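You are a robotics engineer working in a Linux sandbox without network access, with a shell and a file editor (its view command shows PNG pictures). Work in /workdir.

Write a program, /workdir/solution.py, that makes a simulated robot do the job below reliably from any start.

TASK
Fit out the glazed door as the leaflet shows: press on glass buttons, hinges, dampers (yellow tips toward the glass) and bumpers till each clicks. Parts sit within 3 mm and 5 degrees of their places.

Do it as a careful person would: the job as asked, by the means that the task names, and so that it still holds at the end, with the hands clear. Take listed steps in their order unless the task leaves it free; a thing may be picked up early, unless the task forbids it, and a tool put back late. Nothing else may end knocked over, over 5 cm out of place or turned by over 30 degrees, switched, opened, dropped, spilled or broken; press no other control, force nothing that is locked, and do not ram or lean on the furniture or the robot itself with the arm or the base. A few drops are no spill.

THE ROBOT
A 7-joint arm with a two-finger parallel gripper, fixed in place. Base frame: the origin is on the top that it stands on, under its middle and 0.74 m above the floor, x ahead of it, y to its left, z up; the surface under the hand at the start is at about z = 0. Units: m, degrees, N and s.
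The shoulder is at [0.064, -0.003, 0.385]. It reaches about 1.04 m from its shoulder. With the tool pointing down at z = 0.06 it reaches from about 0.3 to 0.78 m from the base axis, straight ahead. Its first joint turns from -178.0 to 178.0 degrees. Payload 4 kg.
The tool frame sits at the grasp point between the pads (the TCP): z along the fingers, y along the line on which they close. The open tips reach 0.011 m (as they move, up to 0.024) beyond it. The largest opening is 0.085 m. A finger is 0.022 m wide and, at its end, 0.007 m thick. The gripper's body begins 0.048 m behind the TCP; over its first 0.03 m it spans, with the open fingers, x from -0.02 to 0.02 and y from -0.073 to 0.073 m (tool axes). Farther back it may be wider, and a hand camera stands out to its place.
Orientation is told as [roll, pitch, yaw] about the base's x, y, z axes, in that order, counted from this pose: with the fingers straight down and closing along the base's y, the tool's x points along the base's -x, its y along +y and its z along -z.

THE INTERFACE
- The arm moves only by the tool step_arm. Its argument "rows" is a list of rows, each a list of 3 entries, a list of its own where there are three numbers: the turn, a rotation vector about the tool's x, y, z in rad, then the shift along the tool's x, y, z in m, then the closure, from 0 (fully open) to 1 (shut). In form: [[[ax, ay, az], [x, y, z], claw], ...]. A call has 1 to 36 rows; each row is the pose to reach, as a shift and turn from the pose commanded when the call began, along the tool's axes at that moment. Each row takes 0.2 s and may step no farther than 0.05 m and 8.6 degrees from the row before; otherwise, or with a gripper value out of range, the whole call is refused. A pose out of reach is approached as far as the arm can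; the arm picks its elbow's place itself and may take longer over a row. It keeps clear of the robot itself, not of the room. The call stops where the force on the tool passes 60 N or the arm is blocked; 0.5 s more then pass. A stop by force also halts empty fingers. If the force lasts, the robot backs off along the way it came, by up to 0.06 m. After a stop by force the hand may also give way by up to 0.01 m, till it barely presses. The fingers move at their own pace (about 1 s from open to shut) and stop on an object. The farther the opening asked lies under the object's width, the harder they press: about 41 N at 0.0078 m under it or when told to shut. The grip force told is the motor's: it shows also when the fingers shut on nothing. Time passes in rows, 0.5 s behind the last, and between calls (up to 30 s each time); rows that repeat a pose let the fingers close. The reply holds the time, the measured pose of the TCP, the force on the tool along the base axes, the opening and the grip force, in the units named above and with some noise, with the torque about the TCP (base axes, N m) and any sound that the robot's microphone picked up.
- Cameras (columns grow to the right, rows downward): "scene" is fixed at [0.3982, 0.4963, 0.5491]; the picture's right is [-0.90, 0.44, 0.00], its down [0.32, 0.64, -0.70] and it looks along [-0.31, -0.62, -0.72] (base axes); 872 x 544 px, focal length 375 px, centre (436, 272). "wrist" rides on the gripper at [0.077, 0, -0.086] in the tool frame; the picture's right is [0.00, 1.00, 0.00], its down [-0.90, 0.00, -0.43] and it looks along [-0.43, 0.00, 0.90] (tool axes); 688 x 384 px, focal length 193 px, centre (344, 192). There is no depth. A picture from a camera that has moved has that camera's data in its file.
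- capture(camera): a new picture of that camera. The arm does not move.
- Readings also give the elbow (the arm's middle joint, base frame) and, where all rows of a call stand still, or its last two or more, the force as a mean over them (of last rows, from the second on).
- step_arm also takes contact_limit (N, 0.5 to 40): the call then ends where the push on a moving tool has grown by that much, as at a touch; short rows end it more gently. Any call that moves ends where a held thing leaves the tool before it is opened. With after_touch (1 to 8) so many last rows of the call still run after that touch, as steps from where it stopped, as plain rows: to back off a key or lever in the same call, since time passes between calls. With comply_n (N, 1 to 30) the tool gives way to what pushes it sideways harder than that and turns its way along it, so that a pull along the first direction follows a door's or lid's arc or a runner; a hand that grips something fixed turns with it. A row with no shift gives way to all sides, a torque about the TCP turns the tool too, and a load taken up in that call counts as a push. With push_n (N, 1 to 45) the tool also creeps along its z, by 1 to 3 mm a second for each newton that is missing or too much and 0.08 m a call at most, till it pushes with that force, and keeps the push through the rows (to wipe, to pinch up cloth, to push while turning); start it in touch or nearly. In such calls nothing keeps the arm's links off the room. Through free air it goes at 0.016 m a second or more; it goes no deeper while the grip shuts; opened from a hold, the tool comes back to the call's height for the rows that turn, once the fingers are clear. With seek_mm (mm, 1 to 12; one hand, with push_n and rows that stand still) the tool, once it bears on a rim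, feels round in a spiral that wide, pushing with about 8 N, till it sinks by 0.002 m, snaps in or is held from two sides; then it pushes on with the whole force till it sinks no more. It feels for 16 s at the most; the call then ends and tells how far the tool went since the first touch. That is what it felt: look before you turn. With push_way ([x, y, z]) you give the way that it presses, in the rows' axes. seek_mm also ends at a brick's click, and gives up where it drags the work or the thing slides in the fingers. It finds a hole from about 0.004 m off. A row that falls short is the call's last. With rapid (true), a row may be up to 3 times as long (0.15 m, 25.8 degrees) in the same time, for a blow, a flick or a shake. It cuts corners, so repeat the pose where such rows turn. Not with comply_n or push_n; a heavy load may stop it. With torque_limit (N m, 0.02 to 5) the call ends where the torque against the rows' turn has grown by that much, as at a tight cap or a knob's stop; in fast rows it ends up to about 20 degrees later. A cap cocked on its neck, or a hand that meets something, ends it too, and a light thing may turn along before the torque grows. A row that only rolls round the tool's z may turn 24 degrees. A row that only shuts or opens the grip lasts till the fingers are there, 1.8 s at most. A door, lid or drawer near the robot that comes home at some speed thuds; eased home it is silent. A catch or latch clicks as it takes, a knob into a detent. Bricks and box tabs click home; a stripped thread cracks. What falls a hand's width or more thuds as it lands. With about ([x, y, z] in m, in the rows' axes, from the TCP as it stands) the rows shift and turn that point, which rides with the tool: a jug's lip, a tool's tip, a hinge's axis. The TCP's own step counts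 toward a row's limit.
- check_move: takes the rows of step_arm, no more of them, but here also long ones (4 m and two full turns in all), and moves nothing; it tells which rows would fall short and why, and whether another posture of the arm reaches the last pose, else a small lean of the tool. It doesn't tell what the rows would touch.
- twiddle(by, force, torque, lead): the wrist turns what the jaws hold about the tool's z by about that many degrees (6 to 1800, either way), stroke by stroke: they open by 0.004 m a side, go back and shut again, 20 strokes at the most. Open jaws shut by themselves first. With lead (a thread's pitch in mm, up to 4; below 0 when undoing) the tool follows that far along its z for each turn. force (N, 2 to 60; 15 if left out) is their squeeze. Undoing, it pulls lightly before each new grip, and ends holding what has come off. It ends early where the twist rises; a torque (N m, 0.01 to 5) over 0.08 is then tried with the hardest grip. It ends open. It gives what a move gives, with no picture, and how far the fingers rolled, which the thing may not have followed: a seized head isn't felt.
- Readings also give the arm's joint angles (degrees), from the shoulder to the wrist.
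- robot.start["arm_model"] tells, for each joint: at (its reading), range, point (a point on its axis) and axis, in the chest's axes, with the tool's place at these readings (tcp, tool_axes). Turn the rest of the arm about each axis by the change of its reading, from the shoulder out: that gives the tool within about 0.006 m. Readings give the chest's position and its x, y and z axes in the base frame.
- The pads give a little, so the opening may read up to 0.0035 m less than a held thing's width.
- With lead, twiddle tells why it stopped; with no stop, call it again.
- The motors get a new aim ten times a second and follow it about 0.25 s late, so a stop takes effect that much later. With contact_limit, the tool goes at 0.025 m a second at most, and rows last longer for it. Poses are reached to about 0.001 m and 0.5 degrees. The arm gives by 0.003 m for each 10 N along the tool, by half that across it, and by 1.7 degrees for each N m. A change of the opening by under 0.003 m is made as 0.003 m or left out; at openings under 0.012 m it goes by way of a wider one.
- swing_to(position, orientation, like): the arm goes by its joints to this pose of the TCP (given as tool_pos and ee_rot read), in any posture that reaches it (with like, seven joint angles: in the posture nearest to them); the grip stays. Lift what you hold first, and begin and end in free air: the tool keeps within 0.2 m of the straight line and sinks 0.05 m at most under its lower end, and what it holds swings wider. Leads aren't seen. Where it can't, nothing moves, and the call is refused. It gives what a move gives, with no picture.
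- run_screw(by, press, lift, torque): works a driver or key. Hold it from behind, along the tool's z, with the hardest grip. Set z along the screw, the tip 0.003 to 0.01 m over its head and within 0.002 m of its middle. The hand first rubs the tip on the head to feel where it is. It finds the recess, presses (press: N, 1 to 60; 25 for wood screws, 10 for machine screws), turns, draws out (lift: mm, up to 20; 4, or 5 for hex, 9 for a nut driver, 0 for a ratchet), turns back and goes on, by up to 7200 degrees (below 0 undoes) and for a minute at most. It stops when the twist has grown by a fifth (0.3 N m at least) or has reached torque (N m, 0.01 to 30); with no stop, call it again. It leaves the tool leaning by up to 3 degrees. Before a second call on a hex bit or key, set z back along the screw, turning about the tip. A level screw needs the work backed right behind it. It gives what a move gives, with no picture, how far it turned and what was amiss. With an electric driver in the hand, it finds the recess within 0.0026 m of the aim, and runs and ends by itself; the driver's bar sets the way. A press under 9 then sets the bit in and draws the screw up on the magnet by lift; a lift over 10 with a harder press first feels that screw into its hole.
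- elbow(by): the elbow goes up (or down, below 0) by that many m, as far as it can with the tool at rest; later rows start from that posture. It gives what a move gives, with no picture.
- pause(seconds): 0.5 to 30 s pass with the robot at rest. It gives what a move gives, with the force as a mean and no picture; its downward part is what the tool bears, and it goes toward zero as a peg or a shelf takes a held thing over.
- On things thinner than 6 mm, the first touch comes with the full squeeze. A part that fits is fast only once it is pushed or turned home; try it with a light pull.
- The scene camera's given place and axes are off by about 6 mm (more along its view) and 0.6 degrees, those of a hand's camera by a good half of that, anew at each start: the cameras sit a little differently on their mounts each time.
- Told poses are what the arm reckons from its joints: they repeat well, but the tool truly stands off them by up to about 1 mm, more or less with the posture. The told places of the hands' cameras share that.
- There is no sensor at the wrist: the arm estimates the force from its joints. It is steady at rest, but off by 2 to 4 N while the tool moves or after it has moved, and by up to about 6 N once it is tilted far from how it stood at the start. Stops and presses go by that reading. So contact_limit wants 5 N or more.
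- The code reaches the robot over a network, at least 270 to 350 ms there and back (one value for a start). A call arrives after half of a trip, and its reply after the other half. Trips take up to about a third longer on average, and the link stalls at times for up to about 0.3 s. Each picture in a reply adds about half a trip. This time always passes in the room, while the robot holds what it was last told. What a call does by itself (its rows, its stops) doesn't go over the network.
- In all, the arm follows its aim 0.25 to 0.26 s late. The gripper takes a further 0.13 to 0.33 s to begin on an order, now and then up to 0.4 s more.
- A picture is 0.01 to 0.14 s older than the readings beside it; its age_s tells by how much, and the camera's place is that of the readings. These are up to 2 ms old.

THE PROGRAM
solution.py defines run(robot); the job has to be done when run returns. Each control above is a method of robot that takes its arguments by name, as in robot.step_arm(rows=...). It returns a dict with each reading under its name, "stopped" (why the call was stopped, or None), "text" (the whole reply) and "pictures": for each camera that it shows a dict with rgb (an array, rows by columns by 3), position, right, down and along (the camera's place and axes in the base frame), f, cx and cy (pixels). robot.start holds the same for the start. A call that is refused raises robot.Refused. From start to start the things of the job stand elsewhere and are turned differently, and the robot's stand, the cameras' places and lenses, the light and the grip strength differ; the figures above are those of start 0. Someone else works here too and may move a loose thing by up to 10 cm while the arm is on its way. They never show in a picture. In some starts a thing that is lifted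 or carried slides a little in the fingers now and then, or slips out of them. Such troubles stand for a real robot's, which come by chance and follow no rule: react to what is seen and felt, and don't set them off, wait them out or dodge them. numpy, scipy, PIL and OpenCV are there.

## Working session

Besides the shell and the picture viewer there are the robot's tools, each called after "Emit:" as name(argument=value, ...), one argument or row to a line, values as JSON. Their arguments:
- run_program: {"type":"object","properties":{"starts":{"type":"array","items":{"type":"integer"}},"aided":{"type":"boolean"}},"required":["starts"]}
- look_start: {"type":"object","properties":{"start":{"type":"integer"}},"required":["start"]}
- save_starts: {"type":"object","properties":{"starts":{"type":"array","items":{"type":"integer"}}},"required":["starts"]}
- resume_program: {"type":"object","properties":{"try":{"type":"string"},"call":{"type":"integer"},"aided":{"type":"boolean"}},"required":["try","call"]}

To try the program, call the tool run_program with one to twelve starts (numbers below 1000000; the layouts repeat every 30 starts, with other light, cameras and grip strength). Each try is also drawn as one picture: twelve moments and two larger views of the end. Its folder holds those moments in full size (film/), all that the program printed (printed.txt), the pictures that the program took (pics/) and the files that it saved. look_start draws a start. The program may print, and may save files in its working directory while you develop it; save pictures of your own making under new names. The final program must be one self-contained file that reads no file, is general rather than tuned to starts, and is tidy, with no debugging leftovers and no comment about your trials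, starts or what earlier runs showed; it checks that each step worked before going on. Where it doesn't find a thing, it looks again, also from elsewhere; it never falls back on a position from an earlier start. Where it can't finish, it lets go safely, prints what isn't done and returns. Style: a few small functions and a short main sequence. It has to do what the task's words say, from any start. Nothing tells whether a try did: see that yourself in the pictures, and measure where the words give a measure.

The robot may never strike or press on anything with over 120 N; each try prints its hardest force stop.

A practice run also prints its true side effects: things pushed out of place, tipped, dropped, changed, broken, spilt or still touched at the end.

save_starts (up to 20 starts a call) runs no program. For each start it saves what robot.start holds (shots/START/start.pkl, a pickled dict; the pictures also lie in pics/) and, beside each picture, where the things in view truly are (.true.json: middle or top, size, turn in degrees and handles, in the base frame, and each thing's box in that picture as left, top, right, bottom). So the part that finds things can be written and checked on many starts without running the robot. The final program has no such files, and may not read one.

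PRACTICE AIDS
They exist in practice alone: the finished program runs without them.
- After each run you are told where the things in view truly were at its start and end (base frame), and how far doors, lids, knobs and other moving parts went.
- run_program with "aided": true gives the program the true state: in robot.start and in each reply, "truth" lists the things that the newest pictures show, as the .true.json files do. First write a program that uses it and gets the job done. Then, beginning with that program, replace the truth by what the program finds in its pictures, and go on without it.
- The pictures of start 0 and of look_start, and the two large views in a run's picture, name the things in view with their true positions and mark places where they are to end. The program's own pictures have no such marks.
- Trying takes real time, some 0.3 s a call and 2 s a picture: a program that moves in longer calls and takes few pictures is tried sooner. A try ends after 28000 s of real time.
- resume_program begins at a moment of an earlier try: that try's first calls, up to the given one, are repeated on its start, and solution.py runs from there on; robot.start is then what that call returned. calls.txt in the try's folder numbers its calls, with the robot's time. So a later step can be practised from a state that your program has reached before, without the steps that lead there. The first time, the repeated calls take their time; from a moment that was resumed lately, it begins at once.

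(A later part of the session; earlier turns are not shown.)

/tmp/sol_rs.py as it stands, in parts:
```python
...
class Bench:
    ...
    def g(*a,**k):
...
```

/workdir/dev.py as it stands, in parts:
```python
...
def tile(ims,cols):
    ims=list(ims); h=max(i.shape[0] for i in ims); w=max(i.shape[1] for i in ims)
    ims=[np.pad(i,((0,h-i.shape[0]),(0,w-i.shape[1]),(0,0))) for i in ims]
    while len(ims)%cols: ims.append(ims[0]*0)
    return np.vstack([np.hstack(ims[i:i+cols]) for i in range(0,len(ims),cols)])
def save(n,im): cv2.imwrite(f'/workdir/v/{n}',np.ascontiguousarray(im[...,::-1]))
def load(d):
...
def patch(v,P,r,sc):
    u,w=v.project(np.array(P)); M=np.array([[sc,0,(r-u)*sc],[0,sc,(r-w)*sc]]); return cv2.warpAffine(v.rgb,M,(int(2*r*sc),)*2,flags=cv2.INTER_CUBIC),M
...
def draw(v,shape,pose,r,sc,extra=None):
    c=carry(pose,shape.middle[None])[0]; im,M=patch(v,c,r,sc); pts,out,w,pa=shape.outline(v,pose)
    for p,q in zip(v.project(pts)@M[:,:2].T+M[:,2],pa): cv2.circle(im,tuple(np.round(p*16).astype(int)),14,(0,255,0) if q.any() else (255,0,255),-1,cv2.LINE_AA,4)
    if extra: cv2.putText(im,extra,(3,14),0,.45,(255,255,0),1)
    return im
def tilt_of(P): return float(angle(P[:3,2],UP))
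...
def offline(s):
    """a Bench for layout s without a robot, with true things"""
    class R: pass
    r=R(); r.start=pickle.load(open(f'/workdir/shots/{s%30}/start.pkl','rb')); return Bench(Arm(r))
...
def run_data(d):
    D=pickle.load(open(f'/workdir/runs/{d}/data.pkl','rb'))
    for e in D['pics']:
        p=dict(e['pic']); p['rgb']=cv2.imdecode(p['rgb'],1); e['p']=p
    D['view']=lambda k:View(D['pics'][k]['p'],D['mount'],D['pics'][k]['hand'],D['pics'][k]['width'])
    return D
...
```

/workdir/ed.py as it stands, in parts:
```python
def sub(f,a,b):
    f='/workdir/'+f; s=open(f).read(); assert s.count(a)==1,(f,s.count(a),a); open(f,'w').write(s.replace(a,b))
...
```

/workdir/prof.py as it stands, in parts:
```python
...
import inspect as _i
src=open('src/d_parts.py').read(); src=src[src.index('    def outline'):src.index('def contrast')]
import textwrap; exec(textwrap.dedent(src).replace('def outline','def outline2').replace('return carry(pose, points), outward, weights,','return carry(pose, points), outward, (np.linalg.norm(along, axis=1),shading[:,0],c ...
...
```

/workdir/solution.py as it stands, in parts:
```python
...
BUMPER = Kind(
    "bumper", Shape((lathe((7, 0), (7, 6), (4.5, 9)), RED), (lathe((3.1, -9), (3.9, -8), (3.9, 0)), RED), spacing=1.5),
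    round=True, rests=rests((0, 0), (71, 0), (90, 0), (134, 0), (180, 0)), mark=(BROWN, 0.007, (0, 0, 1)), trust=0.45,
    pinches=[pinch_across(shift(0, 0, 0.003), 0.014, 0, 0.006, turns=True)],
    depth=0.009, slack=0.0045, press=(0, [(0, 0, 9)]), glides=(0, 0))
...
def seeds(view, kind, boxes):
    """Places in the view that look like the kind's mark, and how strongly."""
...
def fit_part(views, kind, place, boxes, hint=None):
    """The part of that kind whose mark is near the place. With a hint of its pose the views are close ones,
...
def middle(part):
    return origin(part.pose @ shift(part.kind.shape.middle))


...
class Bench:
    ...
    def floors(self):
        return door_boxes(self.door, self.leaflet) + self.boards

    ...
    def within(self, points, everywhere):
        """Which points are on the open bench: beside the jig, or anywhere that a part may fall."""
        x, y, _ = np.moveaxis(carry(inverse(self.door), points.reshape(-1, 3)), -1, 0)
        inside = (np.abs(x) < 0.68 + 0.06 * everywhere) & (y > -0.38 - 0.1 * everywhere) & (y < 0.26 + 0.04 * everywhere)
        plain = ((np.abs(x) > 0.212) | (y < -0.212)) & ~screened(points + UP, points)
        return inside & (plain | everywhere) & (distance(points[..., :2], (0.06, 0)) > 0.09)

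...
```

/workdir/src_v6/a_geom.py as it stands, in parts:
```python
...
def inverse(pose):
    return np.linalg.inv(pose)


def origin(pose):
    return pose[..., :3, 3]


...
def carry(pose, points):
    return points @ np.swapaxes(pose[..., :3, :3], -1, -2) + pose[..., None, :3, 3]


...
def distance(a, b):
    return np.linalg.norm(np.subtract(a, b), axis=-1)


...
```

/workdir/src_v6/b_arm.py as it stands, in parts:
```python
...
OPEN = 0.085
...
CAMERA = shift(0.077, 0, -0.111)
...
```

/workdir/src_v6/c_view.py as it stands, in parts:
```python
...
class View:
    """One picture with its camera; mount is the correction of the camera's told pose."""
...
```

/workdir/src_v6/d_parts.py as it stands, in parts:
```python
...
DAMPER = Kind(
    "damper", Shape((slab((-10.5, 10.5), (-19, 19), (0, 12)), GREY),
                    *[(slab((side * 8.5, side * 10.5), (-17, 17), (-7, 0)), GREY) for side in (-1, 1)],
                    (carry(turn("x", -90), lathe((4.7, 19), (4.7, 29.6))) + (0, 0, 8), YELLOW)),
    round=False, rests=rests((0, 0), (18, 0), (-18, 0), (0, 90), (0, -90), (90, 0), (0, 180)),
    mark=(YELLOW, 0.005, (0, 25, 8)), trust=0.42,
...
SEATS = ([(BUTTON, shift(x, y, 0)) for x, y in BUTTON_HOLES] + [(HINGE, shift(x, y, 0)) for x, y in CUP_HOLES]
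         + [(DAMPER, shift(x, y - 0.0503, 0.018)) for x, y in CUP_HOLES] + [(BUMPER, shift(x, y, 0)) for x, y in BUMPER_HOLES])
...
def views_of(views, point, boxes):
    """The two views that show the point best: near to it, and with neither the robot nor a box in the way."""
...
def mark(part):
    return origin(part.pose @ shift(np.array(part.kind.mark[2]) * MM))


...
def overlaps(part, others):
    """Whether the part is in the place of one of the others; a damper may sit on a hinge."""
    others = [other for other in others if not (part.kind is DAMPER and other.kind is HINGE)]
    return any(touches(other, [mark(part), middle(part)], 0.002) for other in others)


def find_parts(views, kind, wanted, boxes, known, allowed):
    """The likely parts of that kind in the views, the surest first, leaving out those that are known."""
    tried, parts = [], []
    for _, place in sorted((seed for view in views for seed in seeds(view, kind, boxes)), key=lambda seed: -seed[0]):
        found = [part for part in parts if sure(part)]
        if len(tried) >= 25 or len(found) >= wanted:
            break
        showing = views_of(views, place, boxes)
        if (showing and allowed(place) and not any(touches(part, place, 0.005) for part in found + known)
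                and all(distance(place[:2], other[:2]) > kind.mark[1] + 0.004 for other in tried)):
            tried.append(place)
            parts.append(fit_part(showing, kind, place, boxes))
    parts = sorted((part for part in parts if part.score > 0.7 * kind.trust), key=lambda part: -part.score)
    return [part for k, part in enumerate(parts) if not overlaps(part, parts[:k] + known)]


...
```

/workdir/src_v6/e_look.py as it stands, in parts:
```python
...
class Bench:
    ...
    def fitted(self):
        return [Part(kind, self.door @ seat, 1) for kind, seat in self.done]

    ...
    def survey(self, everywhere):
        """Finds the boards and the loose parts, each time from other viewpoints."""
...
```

Emit:
run_program(
  starts=[78,79,80,81,82,83],
  aided=false,
)

```text
start 78: the program ran to its end; ended at 1484 s after 726 calls; force stops 0; side effects: none; picture: runs/057_start78/film.png
truly, at the start (base frame, m): glass button middle [0.153, -0.551, 0.01], turned 106.0 degrees; glass button middle [0.22, -0.349, 0.01], turned -66.0 degrees; glass button middle [0.496, -0.438, 0.01], turned 33.0 degrees; glass button middle [0.142, -0.353, 0.01], turned 73.0 degrees; cup hinge middle [0.224, 0.254, 0.023], turned -85.0 degrees; cup hinge middle [0.232, 0.177, 0.023], turned -85.0 degrees; clip-on damper middle [0.319, 0.375, 0.01], turned -151.0 degrees; clip-on damper middle [0.385, 0.218, 0.017], turned 83.0 degrees; door bumper middle [0.378, -0.515, 0.007], turned -139.0 degrees; door bumper middle [0.126, -0.25, 0.007], turned 51.0 degrees; leaflet middle [0.645, -0.011, 0.133], turned -90.0 degrees; glazed door middle [0.36, -0.1, 0.025], turned -90.0 degrees
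truly, at the end (base frame, m): glass button middle [0.405, -0.24, 0.034], turned 163.0 degrees; glass button middle [0.315, 0.04, 0.034], turned 80.0 degrees; glass button middle [0.315, -0.24, 0.034], turned 96.0 degrees; glass button middle [0.405, 0.04, 0.034], turned 151.0 degrees; cup hinge middle [0.211, 0.015, 0.037], turned -90.0 degrees; cup hinge middle [0.211, -0.215, 0.037], turned -90.0 degrees; clip-on damper middle [0.197, -0.215, 0.054], turned -90.0 degrees; clip-on damper middle [0.197, 0.015, 0.054], turned -90.0 degrees; door bumper middle [0.48, -0.27, 0.034], turned 6.0 degrees; door bumper middle [0.48, 0.07, 0.034], turned -94.0 degrees; glazed door middle [0.36, -0.1, 0.025], turned -90.0 degrees; leaflet middle [0.645, -0.011, 0.133], turned -90.0 degrees; peg block middle [0.284, -0.425, 0.009], turned -90.0 degrees; hinge board middle [0.269, 0.219, 0.012], turned -85.0 degrees
Trying again with a glass button: the fingers did not get hold of the glass button.

start 79: the program ran to its end; ended at 1431 s after 686 calls; force stops 0; side effects: none; picture: runs/057_start79/film.png
truly, at the start (base frame, m): glass button middle [0.31, -0.514, 0.01], turned -90.0 degrees; glass button middle [0.452, -0.504, 0.01], turned 154.0 degrees; glass button middle [0.405, -0.45, 0.018], turned 68.0 degrees; glass button middle [0.148, -0.329, 0.01], turned 163.0 degrees; cup hinge middle [0.161, 0.377, 0.011], turned -89.0 degrees; cup hinge middle [0.393, 0.174, 0.017], turned 66.0 degrees; clip-on damper middle [0.337, 0.307, 0.014], turned -2.0 degrees; clip-on damper middle [0.504, 0.219, 0.01], turned -173.0 degrees; door bumper middle [0.131, -0.406, 0.007], turned 12.0 degrees; door bumper middle [0.056, -0.316, 0.007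], turned 129.0 degrees; leaflet middle [0.649, -0.122, 0.133], turned -91.0 degrees; glazed door middle [0.36, -0.1, 0.025], turned -90.0 degrees; hinge board middle [0.296, 0.218, 0.012], turned -87.0 degrees
truly, at the end (base frame, m): glass button middle [0.315, 0.04, 0.034], turned 48.0 degrees; glass button middle [0.405, 0.04, 0.034], turned -82.0 degrees; glass button middle [0.316, -0.24, 0.034], turned 67.0 degrees; glass button middle [0.406, -0.24, 0.034], turned -130.0 degrees; cup hinge middle [0.212, -0.216, 0.037], turned -90.0 degrees; cup hinge middle [0.211, 0.014, 0.037], turned -90.0 degrees; clip-on damper middle [0.197, 0.014, 0.054], turned -90.0 degrees; clip-on damper middle [0.198, -0.216, 0.054], turned -90.0 degrees; door bumper middle [0.481, -0.27, 0.034], turned -154.0 degrees; door bumper middle [0.48, 0.07, 0.034], turned -124.0 degrees; glazed door middle [0.36, -0.1, 0.025], turned -90.0 degrees; leaflet middle [0.649, -0.122, 0.133], turned -91.0 degrees; peg block middle [0.318, -0.414, 0.009], turned -85.0 degrees; hinge board middle [0.296, 0.218, 0.012], turned -87.0 degrees

start 80: the program ran to its end; ended at 1265 s after 660 calls; force stops 0; side effects: none; picture: runs/057_start80/film.png
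truly, at the start (base frame, m): glass button middle [0.323, -0.138, 0.01], turned -34.0 degrees; glass button middle [0.15, -0.265, 0.01], turned 114.0 degrees; glass button middle [0.445, -0.303, 0.01], turned 109.0 degrees; glass button middle [0.423, -0.145, 0.01], turned -104.0 degrees; cup hinge middle [0.194, 0.479, 0.017], turned -176.0 degrees; cup hinge middle [0.457, 0.422, 0.011], turned -101.0 degrees; clip-on damper middle [0.294, 0.495, 0.018], turned 85.0 degrees; clip-on damper middle [0.263, 0.381, 0.018], turned 178.0 degrees; door bumper middle [0.485, -0.188, 0.007], turned 68.0 degrees; door bumper middle [0.274, -0.364, 0.007], turned 77.0 degrees; hinge board middle [0.218, 0.422, 0.012], turned -82.0 degrees
truly, at the end (base frame, m): glass button middle [0.315, -0.04, 0.034], turned 42.0 degrees; glass button middle [0.405, -0.04, 0.034], turned 176.0 degrees; glass button middle [0.405, 0.24, 0.034], turned -121.0 degrees; glass button middle [0.315, 0.24, 0.034], turned -32.0 degrees; cup hinge middle [0.211, 0.215, 0.037], turned -90.0 degrees; cup hinge middle [0.211, -0.015, 0.037], turned -90.0 degrees; clip-on damper middle [0.197, -0.015, 0.054], turned -90.0 degrees; clip-on damper middle [0.198, 0.215, 0.054], turned -90.0 degrees; door bumper middle [0.48, 0.27, 0.034], turned 163.0 degrees; door bumper middle [0.48, -0.07, 0.034], turned 82.0 degrees; glazed door middle [0.36, 0.1, 0.025], turned -90.0 degrees; leaflet middle [0.645, 0.058, 0.133], turned -93.0 degrees; peg block middle [0.285, -0.225, 0.009], turned -90.0 degrees; hinge board middle [0.218, 0.422, 0.012], turned -82.0 degrees

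start 81: the program ran to its end; ended at 1407 s after 720 calls; force stops 0; side effects: none; picture: runs/057_start81/film.png
truly, at the start (base frame, m): glass button middle [0.143, -0.311, 0.01], turned 47.0 degrees; glass button middle [0.145, -0.147, 0.01], turned 127.0 degrees; glass button middle [0.43, -0.153, 0.01], turned -80.0 degrees; glass button middle [0.48, -0.162, 0.01], turned 85.0 degrees; cup hinge middle [0.184, 0.561, 0.011], turned -84.0 degrees; cup hinge middle [0.464, 0.379, 0.011], turned 43.0 degrees; clip-on damper middle [0.375, 0.548, 0.01], turned -148.0 degrees; clip-on damper middle [0.255, 0.438, 0.018], turned 121.0 degrees; door bumper middle [0.372, -0.144, 0.007], turned 7.0 degrees; door bumper middle [0.273, -0.317, 0.007], turned 138.0 degrees; leaflet middle [0.642, 0.123, 0.133], turned -90.0 degrees; glazed door middle [0.36, 0.1, 0.025], turned -90.0 degrees
truly, at the end (base frame, m): glass button middle [0.404, -0.04, 0.034], turned 108.0 degrees; glass button middle [0.316, 0.24, 0.034], turned -126.0 degrees; glass button middle [0.406, 0.24, 0.034], turned 27.0 degrees; glass button middle [0.314, -0.04, 0.034], turned 55.0 degrees; cup hinge middle [0.211, -0.014, 0.037], turned -90.0 degrees; cup hinge middle [0.212, 0.216, 0.037], turned -90.0 degrees; clip-on damper middle [0.198, 0.216, 0.054], turned -91.0 degrees; clip-on damper middle [0.197, -0.014, 0.054], turned -91.0 degrees; door bumper middle [0.479, -0.07, 0.034], turned -127.0 degrees; door bumper middle [0.481, 0.27, 0.034], turned 24.0 degrees; glazed door middle [0.36, 0.1, 0.025], turned -90.0 degrees; leaflet middle [0.642, 0.123, 0.133], turned -90.0 degrees; peg block middle [0.285, -0.225, 0.009], turned -90.0 degrees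; hinge board middle [0.266, 0.407, 0.012], turned -90.0 degrees

start 82: the program ran to its end; ended at 1334 s after 696 calls; force stops 0; side effects: none; picture: runs/057_start82/film.png
truly, at the start (base frame, m): glass button middle [0.441, -0.41, 0.01], turned 8.0 degrees; glass button middle [0.452, -0.53, 0.01], turned -176.0 degrees; glass button middle [0.098, -0.366, 0.01], turned 95.0 degrees; glass button middle [0.074, -0.484, 0.01], turned 45.0 degrees; cup hinge middle [0.355, 0.356, 0.011], turned 95.0 degrees; cup hinge middle [0.244, 0.196, 0.023], turned -90.0 degrees; clip-on damper middle [0.35, 0.227, 0.018], turned -119.0 degrees; clip-on damper middle [0.427, 0.178, 0.01], turned 3.0 degrees; door bumper middle [0.436, -0.476, 0.007], turned 134.0 degrees; door bumper middle [0.157, -0.509, 0.007], turned 170.0 degrees; peg block middle [0.285, -0.425, 0.009], turned -90.0 degrees; glazed door middle [0.36, -0.1, 0.025], turned -90.0 degrees; leaflet middle [0.645, -0.184, 0.133], turned -94.0 degrees
truly, at the end (base frame, m): glass button middle [0.404, -0.24, 0.034], turned -4.0 degrees; glass button middle [0.314, -0.24, 0.034], turned 112.0 degrees; glass button middle [0.314, 0.04, 0.034], turned 170.0 degrees; glass button middle [0.404, 0.04, 0.034], turned 57.0 degrees; cup hinge middle [0.211, -0.216, 0.037], turned -90.0 degrees; cup hinge middle [0.21, 0.015, 0.037], turned -90.0 degrees; clip-on damper middle [0.196, 0.014, 0.054], turned -90.0 degrees; clip-on damper middle [0.197, -0.216, 0.054], turned -90.0 degrees; door bumper middle [0.479, 0.07, 0.034], turned -62.0 degrees; door bumper middle [0.48, -0.27, 0.034], turned -136.0 degrees; glazed door middle [0.359, -0.1, 0.025], turned -90.0 degrees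; leaflet middle [0.645, -0.184, 0.133], turned -94.0 degrees; hinge board middle [0.285, 0.235, 0.012], turned -90.0 degrees; peg block middle [0.285, -0.425, 0.009], turned -90.0 degrees

start 83: the program ran to its end; ended at 2892 s after 1317 calls; force stops 0; side effects: none; picture: runs/057_start83/film.png
truly, at the start (base frame, m): glass button middle [0.471, -0.08, 0.01], turned 27.0 degrees; glass button middle [0.639, -0.197, 0.01], turned 152.0 degrees; glass button middle [0.402, -0.289, 0.01], turned 108.0 degrees; glass button middle [0.399, -0.223, 0.01], turned -52.0 degrees; cup hinge middle [0.018, 0.303, 0.023], turned -44.0 degrees; cup hinge middle [0.161, 0.311, 0.019], turned 134.0 degrees; clip-on damper middle [0.149, 0.407, 0.014], turned -37.0 degrees; clip-on damper middle [-0.067, 0.401, 0.01], turned -153.0 degrees; door bumper middle [0.293, -0.168, 0.007], turned -65.0 degrees; door bumper middle [0.625, -0.055, 0.007], turned -104.0 degrees; peg block middle [0.537, -0.134, 0.009], turned -45.0 degrees
truly, at the end (base frame, m): glass button middle [0.228, 0.214, 0.034], turned 116.0 degrees; glass button middle [0.291, 0.279, 0.034], turned -70.0 degrees; glass button middle [0.491, 0.083, 0.034], turned -162.0 degrees; glass button middle [0.429, 0.019, 0.034], turned -22.0 degrees; cup hinge middle [0.338, -0.038, 0.037], turned -44.0 degrees; cup hinge middle [0.174, 0.122, 0.037], turned -44.0 degrees; clip-on damper middle [0.164, 0.113, 0.054], turned -44.0 degrees; clip-on damper middle [0.329, -0.048, 0.054], turned -44.0 degrees; door bumper middle [0.565, 0.116, 0.034], turned -130.0 degrees; door bumper middle [0.322, 0.353, 0.034], turned 165.0 degrees; glazed door middle [0.36, 0.149, 0.025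], turned -44.0 degrees; leaflet middle [0.533, 0.387, 0.133], turned -47.0 degrees; hinge board middle [0.075, 0.305, 0.012], turned -44.0 degrees; peg block middle [0.537, -0.134, 0.009], turned -45.0 degrees
Trying again with a damper: the part has left the fingers.
Trying again with a damper: the damper did not go in.
Trying again with a damper: the damper did not go in.
Trying again with a damper: the damper did not go in.
Trying again with a bumper: no bumper was found.
```

```bash
cd /workdir; cat > cl.py <<'E'
from dev import *
class Run:
    def __init__(s,name):
        d=f'/workdir/runs/{name}/'
        fs=sorted(glob.glob(d+'pics/*_wrist.png'),key=lambda f:int(os.path.basename(f).split('_')[0]))[1:]
        s.calls=[l.split() for l in open(d+'calls.txt')]
        s.M=dict(zip([int(l[0]) for l in s.calls if l[3]=='capture'],fs))
    def V(s,c,mount=np.zeros(6),w=OPEN):
        f=s.M[c]; j=json.load(open(f[:-4]+'.json')); j['rgb']=cv2.imread(f)[...,::-1].copy(); j={k:np.array(v) if isinstance(v,list) else v for k,v in j.items()}
        C=CAMERA.copy(); C[:3,:3]=Rotation.from_matrix(np.array([[0,1,0],[-.90,0,-.43],[-.43,0,.90]]).T).as_matrix()
        return View(j,mount,View(j).told@inverse(C),w)
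    def show(s,t0,t1):
        out=[]; run=''
        for n,t,_,k in s.calls:
            if t0<float(t)<t1:
                if k=='capture':
                    v=s.V(int(n)); out.append(f"{run} [{n} {float(t):.0f}s {(origin(v.hand)*1e3).round().astype(int).tolist()}]"); run=''
                else: run+='w' if k=='swing_to' else '.'
        print('\n'.join(' '.join(out[i:i+4]) for i in range(0,len(out),4)))
if __name__=='__main__': Run(sys.argv[1]).show(float(sys.argv[2]),float(sys.argv[3]))
E
python cl.py 057_start83 850 2900
```

```text
. [425 851s [-44, 404, 61]] .wwww. [432 867s [-65, 394, 46]] .......w.w.. [445 890s [370, 166, 183]] w. [448 898s [-104, 430, 64]]
. [450 900s [-64, 318, 64]] . [452 903s [-13, 399, 64]] w. [455 909s [-102, 392, 129]] w. [458 913s [-11, 391, 129]]
w. [461 921s [52, 379, 107]] www. [466 935s [50, 483, 129]] w. [469 940s [-106, 308, 123]] w. [472 945s [-111, 450, 129]]
w. [475 950s [75, 208, 140]] www. [480 957s [12, 224, 109]] wwww. [486 968s [-95, 267, 106]] w. [489 973s [-182, 473, 109]]
w. [492 978s [32, 647, 129]] w. [495 985s [173, 490, 65]] . [497 988s [132, 604, 65]] . [499 990s [81, 522, 66]]
.www. [505 1008s [100, 529, 47]] .......ww......................................ww.......ww.. [566 1188s [370, 165, 183]] www. [571 1203s [48, 457, 65]] . [573 1206s [166, 478, 65]]
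. [575 1208s [94, 541, 65]] .www. [581 1221s [105, 531, 45]] .....wwwww...........................................wwwww.......wwwww.. [654 1420s [370, 166, 183]] www. [659 1435s [47, 456, 65]]
. [661 1438s [164, 476, 65]] . [663 1441s [92, 540, 65]] .w. [667 1452s [92, 523, 47]] .......ww...........................................ww.......ww.. [733 1640s [370, 166, 183]]
www. [738 1655s [45, 455, 65]] . [740 1658s [164, 475, 65]] . [742 1661s [91, 540, 64]] .wwww. [749 1691s [107, 498, 38]]
.......wwwwww......ww.. [773 1741s [369, 165, 183]] w. [776 1749s [-107, 537, 67]] . [778 1752s [-108, 418, 67]] . [780 1754s [-33, 477, 66]]
.w. [784 1766s [-47, 476, 47]] ....ww........www.. [804 1812s [370, 165, 183]] w. [807 1818s [170, 488, 68]] . [809 1821s [66, 428, 68]]
. [811 1824s [155, 394, 68]] .wwwww. [819 1844s [160, 422, 45]] .......ww.......www.. [841 1888s [370, 165, 183]] w. [844 1895s [387, -146, 39]]
. [846 1898s [285, -86, 66]] . [848 1901s [300, -182, 62]] .wwww. [855 1935s [291, -164, 46]] .......wwwww.......wwwww.. [882 1987s [370, 166, 184]]
w. [885 1994s [538, -297, 67]] . [887 1997s [434, -236, 65]] . [889 2000s [447, -331, 66]] .wwww. [896 2022s [469, -344, 44]]
.......wwwwww.......wwwwww.. [925 2081s [370, 165, 183]] w. [928 2089s [565, -380, 69]] . [930 2091s [462, -321, 70]] . [932 2094s [476, -416, 69]]
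.w. [936 2101s [484, -401, 51]] .......w........ww.. [957 2142s [370, 165, 183]] wwww. [963 2152s [634, 162, 88]] . [965 2155s [516, 182, 88]]
. [967 2157s [561, 99, 89]] w.........w.. [981 2181s [370, 166, 184]] w. [984 2185s [388, 242, 140]] w. [987 2191s [165, 517, 140]]
ww. [991 2201s [-93, 437, 139]] w. [994 2206s [-64, 210, 154]] wwwww. [1001 2221s [349, 18, 139]] w. [1004 2227s [641, -14, 140]]
w. [1007 2231s [637, -221, 140]] w. [1010 2235s [545, -408, 140]] w. [1013 2242s [277, -259, 139]] w. [1016 2246s [160, -197, 116]]
wwww. [1022 2257s [-78, -115, 76]] wwww. [1028 2273s [-401, 151, 86]] wwww. [1034 2295s [75, 216, 147]] w. [1037 2300s [23, 278, 126]]
w. [1040 2305s [333, 311, 140]] w. [1043 2310s [539, 167, 139]] w. [1046 2315s [689, 48, 140]] w. [1049 2320s [775, 19, 140]]
w. [1052 2326s [441, -437, 139]] w. [1055 2330s [441, -522, 140]] w. [1058 2336s [621, -380, 140]] w. [1061 2341s [720, -180, 140]]
wwwww. [1068 2355s [201, -11, 114]] www. [1073 2362s [200, 187, 88]] wwww. [1079 2372s [-119, 540, 140]] w. [1082 2377s [109, 680, 139]]
www. [1087 2386s [25, 750, 130]] wwww. [1093 2396s [-68, 293, 140]] wwwwwww. [1102 2417s [-172, -11, 114]] wwww. [1108 2428s [57, -181, 69]]
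wwwww. [1115 2442s [199, 160, 94]] wwwww. [1122 2455s [-265, 436, 140]] ww. [1126 2471s [370, 166, 184]] w. [1129 2476s [389, 243, 119]]
w. [1132 2481s [166, 517, 120]] w. [1135 2488s [-116, 493, 119]] www. [1140 2501s [-59, 281, 108]] wwwww. [1147 2514s [329, -104, 119]]
w. [1150 2520s [529, -275, 120]] w. [1153 2525s [672, -135, 119]] w. [1156 2530s [432, -488, 120]] w. [1159 2536s [211, -344, 118]]
wwww. [1165 2546s [203, 2, 97]] wwwww. [1172 2559s [-221, 372, 67]] w. [1175 2565s [77, 662, 120]] ww. [1179 2573s [267, 283, 120]]
wwww. [1185 2584s [653, 53, 120]] w. [1188 2589s [634, -378, 120]] www. [1193 2602s [-189, 10, 95]] wwww. [1199 2617s [45, -222, 36]]
wwww. [1205 2628s [-128, -139, 110]] wwww. [1211 2644s [-91, 88, 129]] wwww. [1217 2662s [-403, 153, 65]] w. [1220 2668s [-430, 226, 28]]
wwwwww. [1228 2705s [294, 47, 99]] w. [1231 2710s [501, 128, 119]] w. [1234 2716s [469, 303, 119]] www. [1239 2723s [324, 418, 119]]
wwww. [1245 2733s [-7, 726, 111]] wwwwww. [1253 2748s [384, -191, 119]] w. [1256 2761s [616, 28, 61]] . [1258 2763s [540, -63, 61]]
. [1260 2766s [636, -66, 61]] .ww. [1265 2780s [627, -42, 47]] .......wwwww..........wwwwww.. [1296 2855s [370, 166, 183]] w. [1299 2862s [314, 438, 88]]
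. [1301 2864s [237, 345, 89]] . [1303 2867s [333, 344, 88]] w.........w.. [1317 2891s [370, 166, 183]]
```

View /workdir/runs/057_start83/film.png

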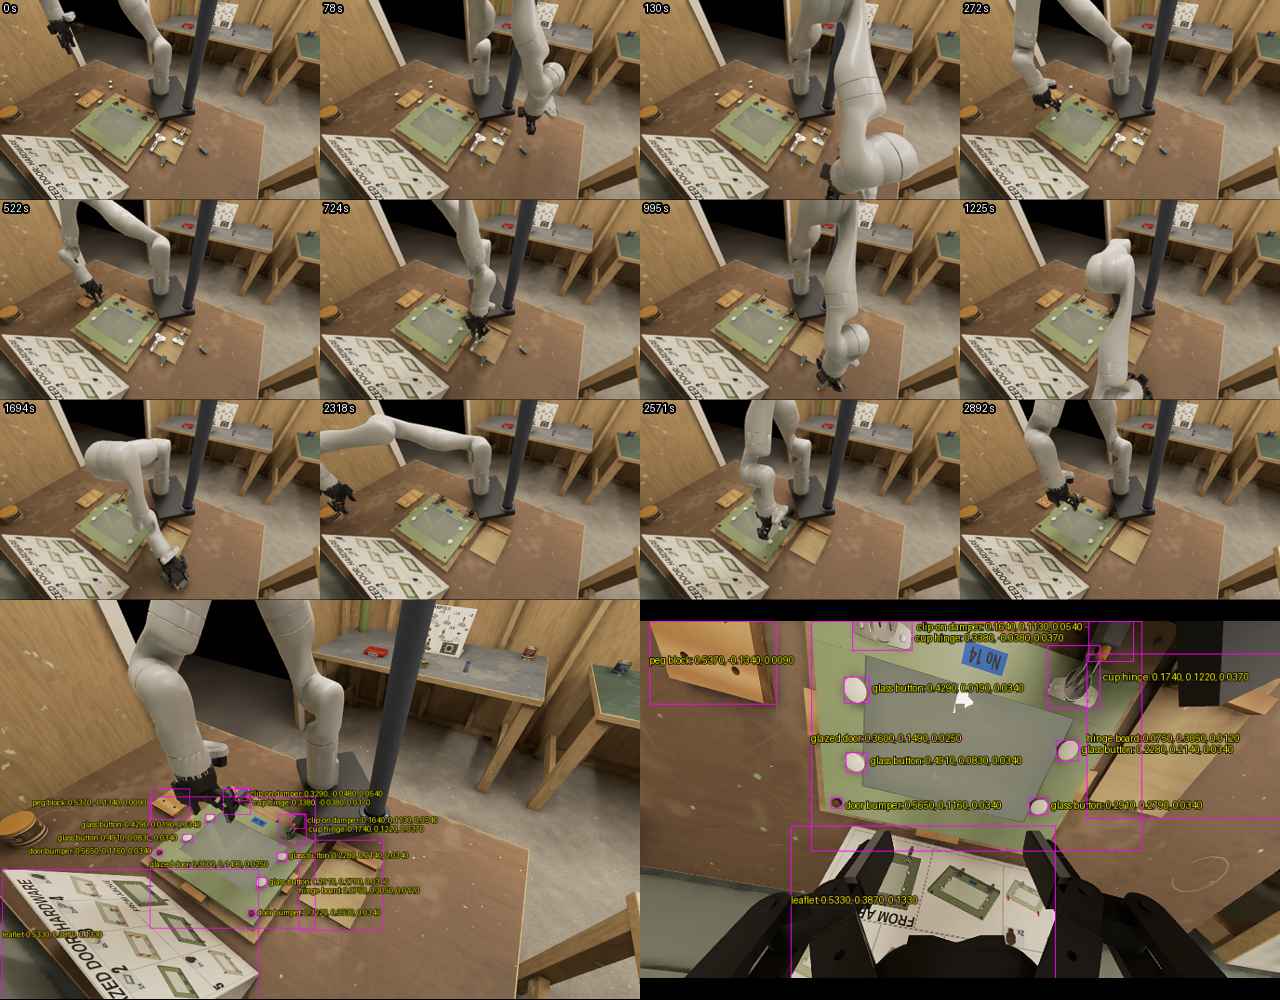

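```bash
cd /workdir; cat > t.py <<'E'
from cl import *
R=Run('057_start83'); ims=[]
for c in (495,497,499,505,571,573,575,581,659,661,663,667,738,740,742,749):
    im,_=patch(R.V(c),(.095,.525,.01),48,2.5); cv2.putText(im,str(c),(3,14),0,.5,(255,255,0),1); ims.append(im)
P=np.array([.625,-.055,.007])
for lo,hi in ((25,110),(982,1123),(1127,1254)):
    vs={c:R.V(c) for c in R.M if lo<c<hi}
    for v in views_of(vs.values(),P,[]):
        c=[k for k in vs if vs[k] is v][0]; im,_=patch(v,P,30,4); cv2.putText(im,f'{c} d{distance(origin(v.pose),P):.2f}',(3,14),0,.5,(255,255,0),1); ims.append(im)
save('a.png',tile(ims,4))
E
python t.py
```

```text
(no output)
```

View /workdir/v/a.png

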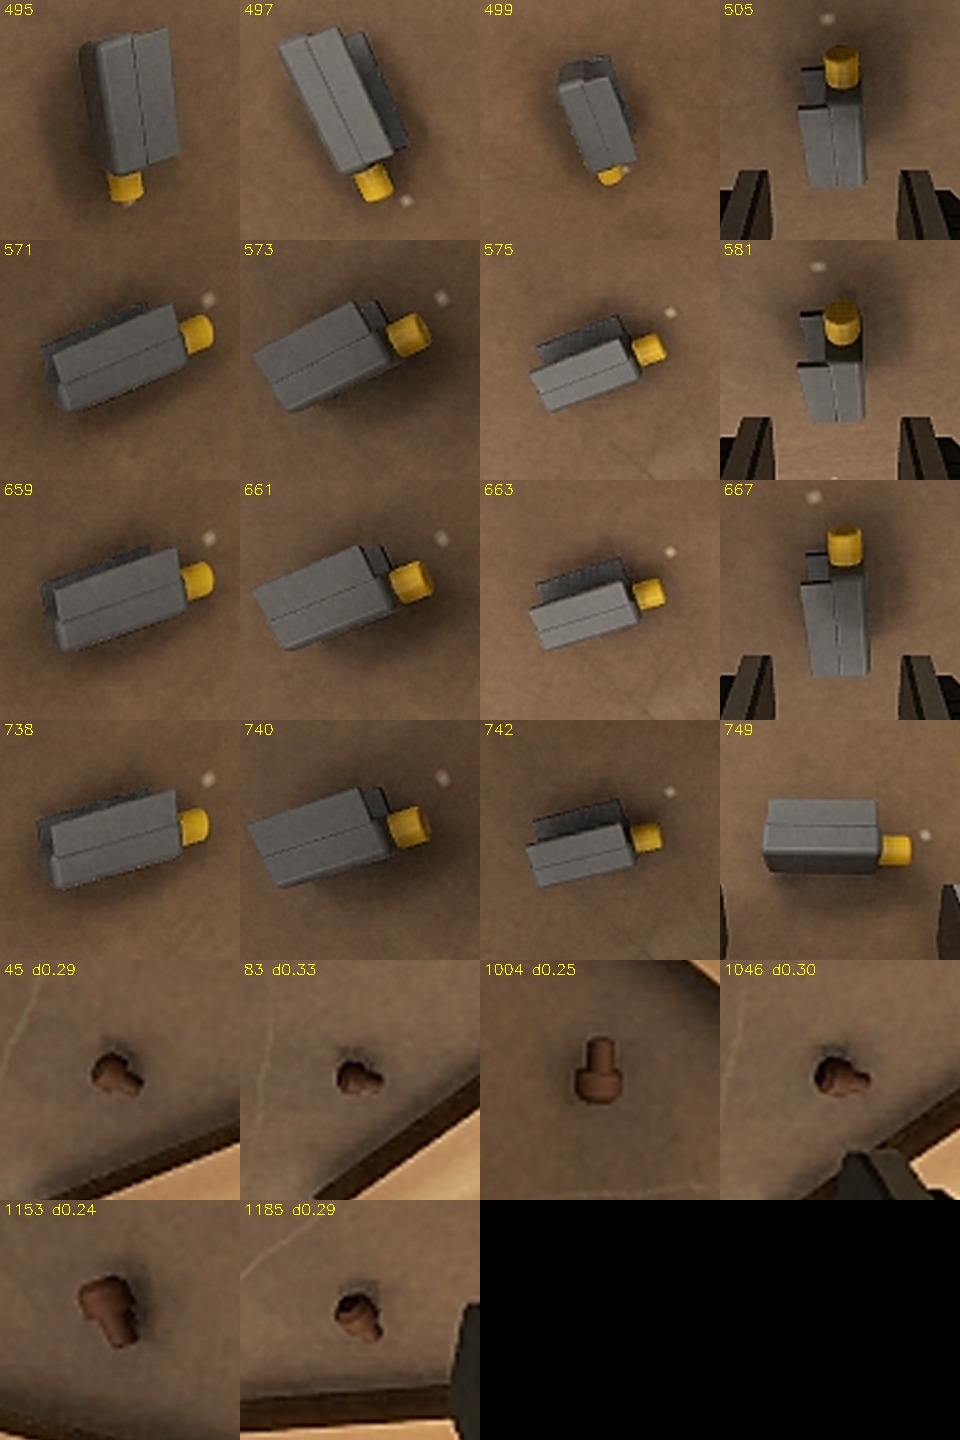

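```bash
cd /workdir; cp solution.py /tmp/keep.py; OMP_NUM_THREADS=1 python rs2.py 057_start83 6 "" ; cp /tmp/keep.py solution.py; cat > t.py <<'E'
from cl import *
import cl,dev
R=Run('057_start83'); door,mount,leaf,skew,boards=pickle.load(open('/tmp/st_057_start83.pkl','rb'))
b=offline(0); b.door=door; b.leaflet=leaf; b.boards=boards; fl=b.floors()
P=np.array([.625,-.055,.007])
for lo,hi in ((25,110),(982,1123)):
    V=[R.V(c,mount) for c in R.M if lo<c<hi]
    S=sorted(((*x,k) for k,v in enumerate(V) for x in seeds(v,BUMPER,fl)),key=lambda x:-x[0])
    print([(round(float(s[0]),2),(s[1]*1e3).round().astype(int).tolist(),s[2]) for s in S[:6]])
    for i,(val,pl,k) in enumerate(S):
        if distance(pl[:2],P[:2])<.025:
            p=fit_part(views_of(V,pl,fl),BUMPER,pl,fl); print(i,round(val,2),pl,k,b.within(pl,False),'->',round(p.score,2),middle(p),round(tilt_of(p.pose)))
E
OMP_NUM_THREADS=1 python t.py
```

```text
[[ 0.707  0.707  0.     0.36 ]
 [-0.707  0.707  0.     0.148]
 [ 0.     0.     1.     0.034]
 [ 0.     0.     0.     1.   ]] [ 0.001 -0.     0.005 -0.003 -0.001 -0.002] [array([ 0.537, -0.134,  0.009]), array([0.074, 0.305, 0.004]), array([0.022, 0.251, 0.016])]
[(2.72, [562, -77, 30], 5), (2.66, [565, -77, 30], 14), (2.62, [293, -168, 12], 21), (2.57, [295, -168, 12], 18), (2.56, [300, -167, 12], 3), (2.48, [599, -115, 30], 5)]
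10 2.16 [ 0.633 -0.052  0.012] 14 [ True] -> 0.61 [ 0.625 -0.055  0.007] 71
12 1.84 [ 0.626 -0.056  0.012] 3 [ True] -> 0.61 [ 0.625 -0.055  0.007] 71
21 1.46 [ 0.629 -0.054  0.012] 5 [ True] -> 0.61 [ 0.625 -0.055  0.007] 71
[(3.77, [435, 435, 12], 14), (3.68, [575, 110, 46], 16), (3.64, [580, 109, 46], 17), (3.43, [557, 114, 46], 0), (3.34, [566, 118, 46], 15), (2.87, [569, -74, 30], 17)]
12 2.55 [ 0.635 -0.051  0.012] 17 [ True] -> 0.6 [ 0.625 -0.055  0.007] 90
13 2.33 [ 0.625 -0.041  0.012] 15 [ True] -> 0.44 [ 0.625 -0.053  0.009] 180
16 2.15 [ 0.632 -0.059  0.012] 21 [ True] -> 0.6 [ 0.625 -0.055  0.007] 90
18 2.01 [ 0.629 -0.058  0.012] 6 [ True] -> 0.62 [ 0.625 -0.055  0.007] 90
19 1.99 [ 0.63  -0.048  0.012] 16 [ True] -> 0.62 [ 0.625 -0.055  0.007] 90
51 1.14 [ 0.626 -0.057  0.012] 5 [ True] -> 0.54 [ 0.625 -0.055  0.007] 90
261 0.46 [ 0.609 -0.061  0.012] 4 [ True] -> 0.12 [ 0.61  -0.067  0.009] 134
```

```bash
cd /workdir; cat > t.py <<'E'
from cl import *
import cl,dev
R=Run('057_start83'); door,mount,leaf,skew,boards=pickle.load(open('/tmp/st_057_start83.pkl','rb'))
for lo,hi,ev,n in ((36,110,False,0),(982,1123,True,9),(1127,1254,True,9)):
    b=offline(0); b.door=door; b.leaflet=leaf; b.done=SEATS[:n]
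    cs=[c for c in R.M if lo<c<hi]; print(cs)
    V=[R.V(c,mount) for c in cs]; b.scan=lambda *a:V; b.survey(ev)
    print([(origin(p)*1e3).round().tolist() for p,h in b.boards],[(p.kind.name[-6:],(middle(p)*1e3).round().tolist(),round(float(p.score),2)) for p in b.loose])
E
OMP_NUM_THREADS=1 python t.py; python cl.py 057_start83 0 260
```

```text
[39, 42, 45, 49, 52, 56, 63, 69, 72, 75, 79, 83, 86, 89, 93, 96, 98, 100, 104]
[[537.0, -134.0, 9.0], [74.0, 305.0, 4.0], [22.0, 251.0, 16.0]] [('button', [402.0, -289.0, 10.0], 0.93), ('button', [471.0, -80.0, 10.0], 0.89), ('button', [638.0, -197.0, 10.0], 0.87), ('button', [402.0, -221.0, 9.0], 0.61), ('damper', [-68.0, 399.0, 10.0], 0.7), ('damper', [148.0, 407.0, 13.0], 0.5), ('hinge', [17.0, 303.0, 23.0], 0.51), ('hinge', [446.0, -69.0, 21.0], 0.36), ('hinge', [4.0, 221.0, 21.0], 0.33), ('hinge', [53.0, 231.0, 29.0], 0.31), ('hinge', [159.0, 317.0, 11.0], 0.29), ('bumper', [292.0, -168.0, 7.0], 0.89)]
[984, 987, 991, 994, 1001, 1004, 1007, 1010, 1013, 1016, 1022, 1028, 1034, 1037, 1040, 1043, 1046, 1049, 1052, 1055, 1058, 1061, 1068, 1073, 1079, 1082, 1087, 1093, 1102, 1108, 1115, 1122]
[[537.0, -134.0, 9.0], [74.0, 305.0, 4.0], [22.0, 251.0, 16.0]] []
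[1129, 1132, 1135, 1140, 1147, 1150, 1153, 1156, 1159, 1165, 1172, 1175, 1179, 1185, 1188, 1193, 1199, 1205, 1211, 1217, 1220, 1228, 1231, 1234, 1239, 1245, 1253]
[[537.0, -134.0, 9.0], [74.0, 304.0, 4.0], [22.0, 251.0, 16.0]] [('bumper', [625.0, -56.0, 7.0], 0.51)]
w. [3 7s [360, 161, 184]] w. [6 14s [434, 29, 84]] ww. [10 22s [478, 120, 84]] w. [13 29s [350, 141, 163]]
w. [16 33s [305, 261, 93]] w. [19 38s [202, 148, 96]] www. [24 53s [369, 166, 183]] www. [29 69s [159, 348, 159]]
w. [32 73s [48, 517, 160]] w. [35 78s [-88, 334, 145]] ww. [39 87s [447, -165, 159]] w. [42 92s [538, -353, 159]]
w. [45 97s [666, -63, 159]] ww. [49 108s [272, -161, 160]] w. [52 112s [218, -143, 137]] ww. [56 120s [255, 76, 139]]
wwwww. [63 133s [69, 648, 160]] wwww. [69 144s [304, 507, 159]] w. [72 149s [-157, 423, 152]] w. [75 154s [-28, 271, 137]]
ww. [79 162s [463, -7, 160]] ww. [83 170s [747, -7, 160]] w. [86 176s [679, -325, 159]] w. [89 182s [415, -296, 159]]
ww. [93 202s [369, 165, 184]] w. [96 209s [487, -297, 65]] . [98 212s [409, -204, 65]] . [100 214s [390, -299, 64]]
.w. [104 221s [402, -290, 51]]
```

```bash
cd /workdir; cat > t.py <<'E'
from cl import *
import cl,dev
R=Run('057_start83'); door,mount,leaf,skew,boards=pickle.load(open('/tmp/st_057_start83.pkl','rb'))
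fp=dev.fit_part; ims=[]
def f(views,kind,place,boxes,hint=None):
    p=fp(views,kind,place,boxes,hint); print((place*1e3).round(),round(p.score,2),(middle(p)*1e3).round(),round(tilt_of(p.pose))); return p
dev.fit_part=f
for lo,hi,ev,n in ((25,90,False,0),(982,1123,True,9)):
    b=offline(0); b.door=door; b.leaflet=leaf; b.done=SEATS[:n]; b.boards=boards
    V=[R.V(c,mount) for c in R.M if lo<c<hi]
    print([round(p.score,2) for p in find_parts(V,BUMPER,2-(n>0),b.floors(),b.fitted(),partial(b.within,everywhere=ev))])
E
OMP_NUM_THREADS=1 python t.py
```

```text
[562. -77.  30.] 0.18 [554. -79.  27.] 134
[ 300. -167.   12.] 0.6 [ 293. -168.    7.] 90
[ 599. -115.   30.] 0.23 [ 593. -113.   25.] 90
[ 599. -131.   30.] -0.01 [ 594. -121.   16.] 90
[ 288. -155.   12.] 0.51 [ 291. -164.    9.] 0
[np.float64(0.6)]
[435. 435.  12.] -1.28 [432. 437.   7.] 90
[580. 109.  46.] 0.78 [565. 113.  34.] 0
[]
```

```bash
cd /workdir; python - <<'E'
from ed import *
sub('src/d_parts.py','''            parts.append(fit_part(showing, kind, place, boxes))
    parts = sorted((part for part in parts if part.score > 0.7 * kind.trust), key=lambda part: -part.score)
    return [part for k, part in enumerate(parts) if not overlaps(part, parts[:k] + known)]
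''','''            parts = sorted(parts + [fit_part(showing, kind, place, boxes)], key=lambda part: -part.score)
            parts = [part for k, part in enumerate(parts)
                     if part.score > 0.7 * kind.trust and not overlaps(part, parts[:k] + known)]
    return parts
''')
E
OMP_NUM_THREADS=1 python t.py | tail -22; cat > t2.py <<'E'
from cl import *
import cl,dev
R=Run('057_start83'); door,mount,leaf,skew,boards=pickle.load(open('/tmp/st_057_start83.pkl','rb'))
b=offline(0); b.door=door; b.leaflet=leaf; b.done=SEATS[:6]; b.boards=boards; fl=b.floors()
rt=dev.rate; L=[]
def r(views,kind,pose,boxes):
    s=rt(views,kind,pose,boxes); L.append((s,pose)); return s
dev.rate=r; ims=[]
for cs in ((495,497,499),(571,573,575),(659,661,663),(738,740,742)):
    V=[R.V(c,mount) for c in cs]
    F=find_parts(V,DAMPER,1,fl,[],lambda p:distance(p[:2],(.095,.525))<.06); g=F[0]; L.clear()
    p=fit_part(V,DAMPER,mark(g),fl,g.pose)
    print(cs,'first',round(g.score,2),g.pose[2,:3].round(2),'final',round(p.score,2),p.pose[2,:3].round(2),middle(p))
    print('   ',[(round(float(s),2),q[2,:3].round(1).tolist()) for s,q in sorted(L,key=lambda e:-e[0])[:8]])
    ims+=[draw(v,DAMPER.shape,p.pose,45,3.2) for v in V]
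save('a.png',tile(ims,3))
E
OMP_NUM_THREADS=1 python t2.py
```

```text
[562. -77.  30.] 0.18 [554. -79.  27.] 134
[ 300. -167.   12.] 0.6 [ 293. -168.    7.] 90
[ 599. -115.   30.] 0.23 [ 593. -113.   25.] 90
[ 599. -131.   30.] -0.01 [ 594. -121.   16.] 90
[ 288. -155.   12.] 0.51 [ 291. -164.    9.] 0
[633. -52.  12.] 0.61 [625. -55.   7.] 71
[np.float64(0.61), np.float64(0.6)]
[435. 435.  12.] -1.28 [432. 437.   7.] 90
[580. 109.  46.] 0.78 [565. 113.  34.] 0
[569. -74.  30.] 0.21 [561. -82.  25.] 90
[552. 105.  46.] 0.45 [563. 114.  43.] 180
[ 601. -110.   30.] 0.1 [ 595. -115.   18.] 0
[420. 493.  12.] -1.14 [427. 498.   7.] 71
[ 603. -123.   30.] 0.15 [ 596. -114.   27.] 0
[ 95. 172.  24.] 0.18 [ 94. 169.   9.] 0
[565. -86.  30.] 0.21 [561. -82.  25.] 90
[635. -51.  12.] 0.6 [625. -55.   7.] 90
[np.float64(0.6)]
(495, 497, 499) first 0.49 [-1. -0.  0.] final 0.48 [ 0. -0.  1.] [0.096 0.527 0.01 ]
    [(0.48, [0.0, -0.0, 1.0]), (0.48, [0.0, -0.0, 1.0]), (0.47, [-1.0, 0.0, -0.0]), (0.47, [-1.0, 0.0, -0.0]), (0.47, [-1.0, 0.0, -0.0]), (0.47, [-1.0, 0.0, -0.0]), (0.47, [-1.0, 0.0, -0.0]), (0.44, [0.0, 0.0, 1.0])]
(571, 573, 575) first 0.49 [-1. -0.  0.] final 0.5 [ 0. -0.  1.] [0.095 0.525 0.01 ]
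    [(0.51, [0.0, -0.1, 1.0]), (0.5, [0.1, -0.1, 1.0]), (0.5, [0.1, -0.1, 1.0]), (0.5, [0.0, -0.1, 1.0]), (0.5, [0.0, -0.0, 1.0]), (0.5, [-1.0, -0.0, -0.0]), (0.5, [-1.0, -0.0, -0.0]), (0.5, [-1.0, -0.0, 0.0])]
(659, 661, 663) first 0.48 [-1. -0. -0.] final 0.49 [ 0. -0.  1.] [0.095 0.525 0.01 ]
    [(0.52, [0.1, -0.1, 1.0]), (0.52, [0.1, -0.1, 1.0]), (0.52, [0.1, -0.1, 1.0]), (0.52, [0.1, -0.1, 1.0]), (0.49, [0.0, -0.0, 1.0]), (0.49, [0.0, -0.0, 1.0]), (0.49, [-1.0, -0.0, -0.0]), (0.48, [-1.0, -0.0, -0.0])]
(738, 740, 742) first 0.49 [-1.  0. -0.] final 0.49 [-1. -0. -0.] [0.094 0.525 0.011]
    [(0.51, [0.0, -0.1, 1.0]), (0.51, [0.0, -0.1, 1.0]), (0.5, [0.1, -0.1, 1.0]), (0.49, [0.1, -0.1, 1.0]), (0.49, [-1.0, -0.0, -0.0]), (0.49, [-1.0, -0.0, -0.0]), (0.49, [-1.0, -0.0, -0.0]), (0.48, [0.0, -0.0, 1.0])]
```

View /workdir/v/a.png

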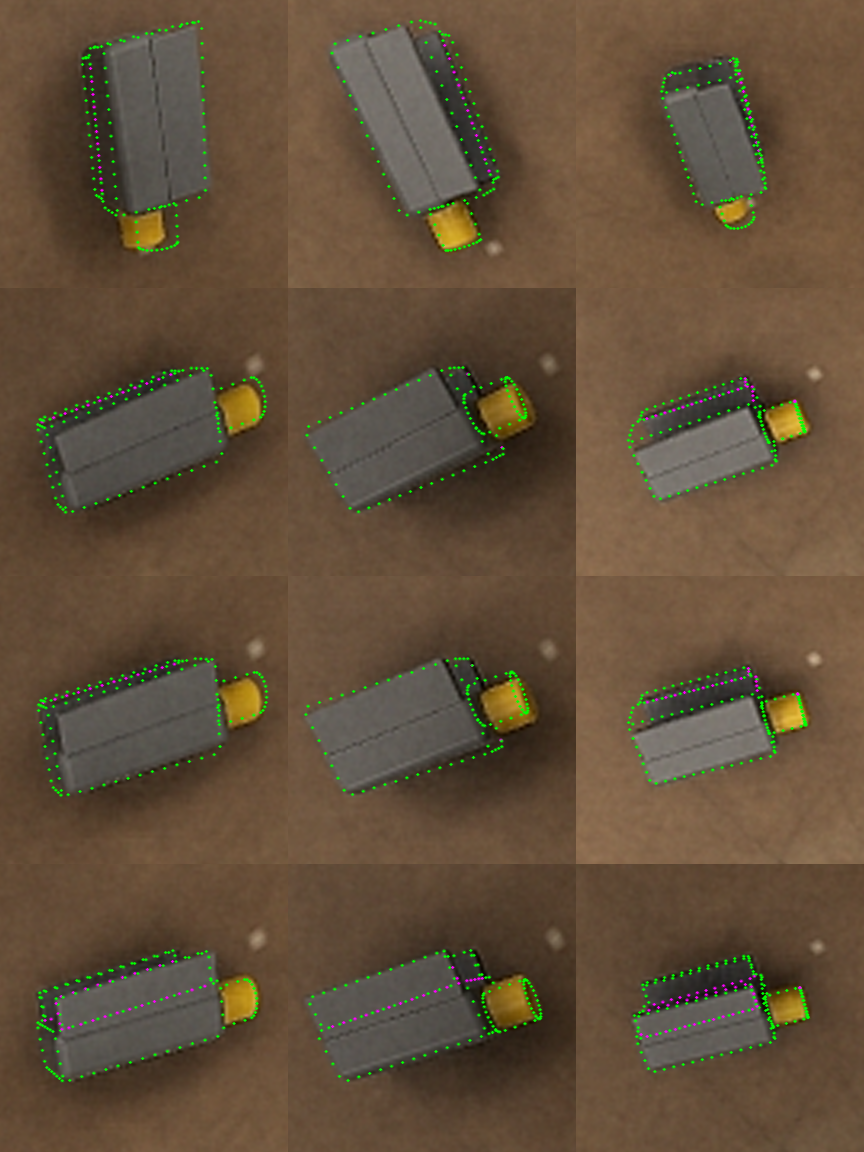

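```bash
cd /workdir; cat > t.py <<'E'
from cl import *
import cl,dev
out=[]
for d in sorted(glob.glob('runs/0[3-5]*/data.pkl')):
    name=d.split('/')[1]
    try: D=run_data(name)
    except Exception as e: continue
    for e in D['ev']:
        if e['what']=='seen' and e['kind']=='damper' and len(e['pics'])==3 and 'boxes' in e:
            c=carry(e['pose'],DAMPER.shape.middle[None])[0]
            T=[t for k in e['pics'] for t in (D['pics'][k]['truth'] or []) if t['name']=='clip-on damper' and distance(t['centre'],c)<.02]
            if T: out.append(dict(run=name,t=e['t'],pics=[(cv2.imencode('.png',D['pics'][k]['p']['rgb'])[1],{a:b for a,b in D['pics'][k]['p'].items() if a!='rgb'},D['pics'][k]['hand'],D['pics'][k]['width']) for k in e['pics']],mount=D['mount'],place=e['place'],hint=e['hint'],boxes=e['boxes'],truth=T[0]))
R=Run('057_start83'); door,mount,leaf,skew,boards=pickle.load(open('/tmp/st_057_start83.pkl','rb'))
b=offline(0); b.door=door; b.leaflet=leaf; b.boards=boards; fl=b.floors()
for cs in ((495,497,499),(571,573,575),(659,661,663),(738,740,742)):
    V=[R.V(c,mount) for c in cs]; g=find_parts(V,DAMPER,1,fl,[],lambda p:distance(p[:2],(.095,.525))<.06)[0]
    out.append(dict(run='057_start83',t=cs[0],pics=[(cv2.imencode('.png',v.rgb)[1],json.load(open(R.M[c][:-4]+'.json')),v.hand,OPEN) for v,c in zip(V,cs)],mount=mount,place=mark(g),hint=g.pose,boxes=fl,truth=dict(tilt=90,centre=middle(g),yaw=0)))
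pickle.dump(out,open('/tmp/damp.pkl','wb'))
import collections; print(len(out),collections.Counter(o['truth'].get('tilt') for o in out))
E
OMP_NUM_THREADS=1 python t.py
```

```text
130 Counter({0: 111, 90: 7, 23: 3, 17: 2, 21: 2, 180: 2, 19: 2, 4: 1})
```

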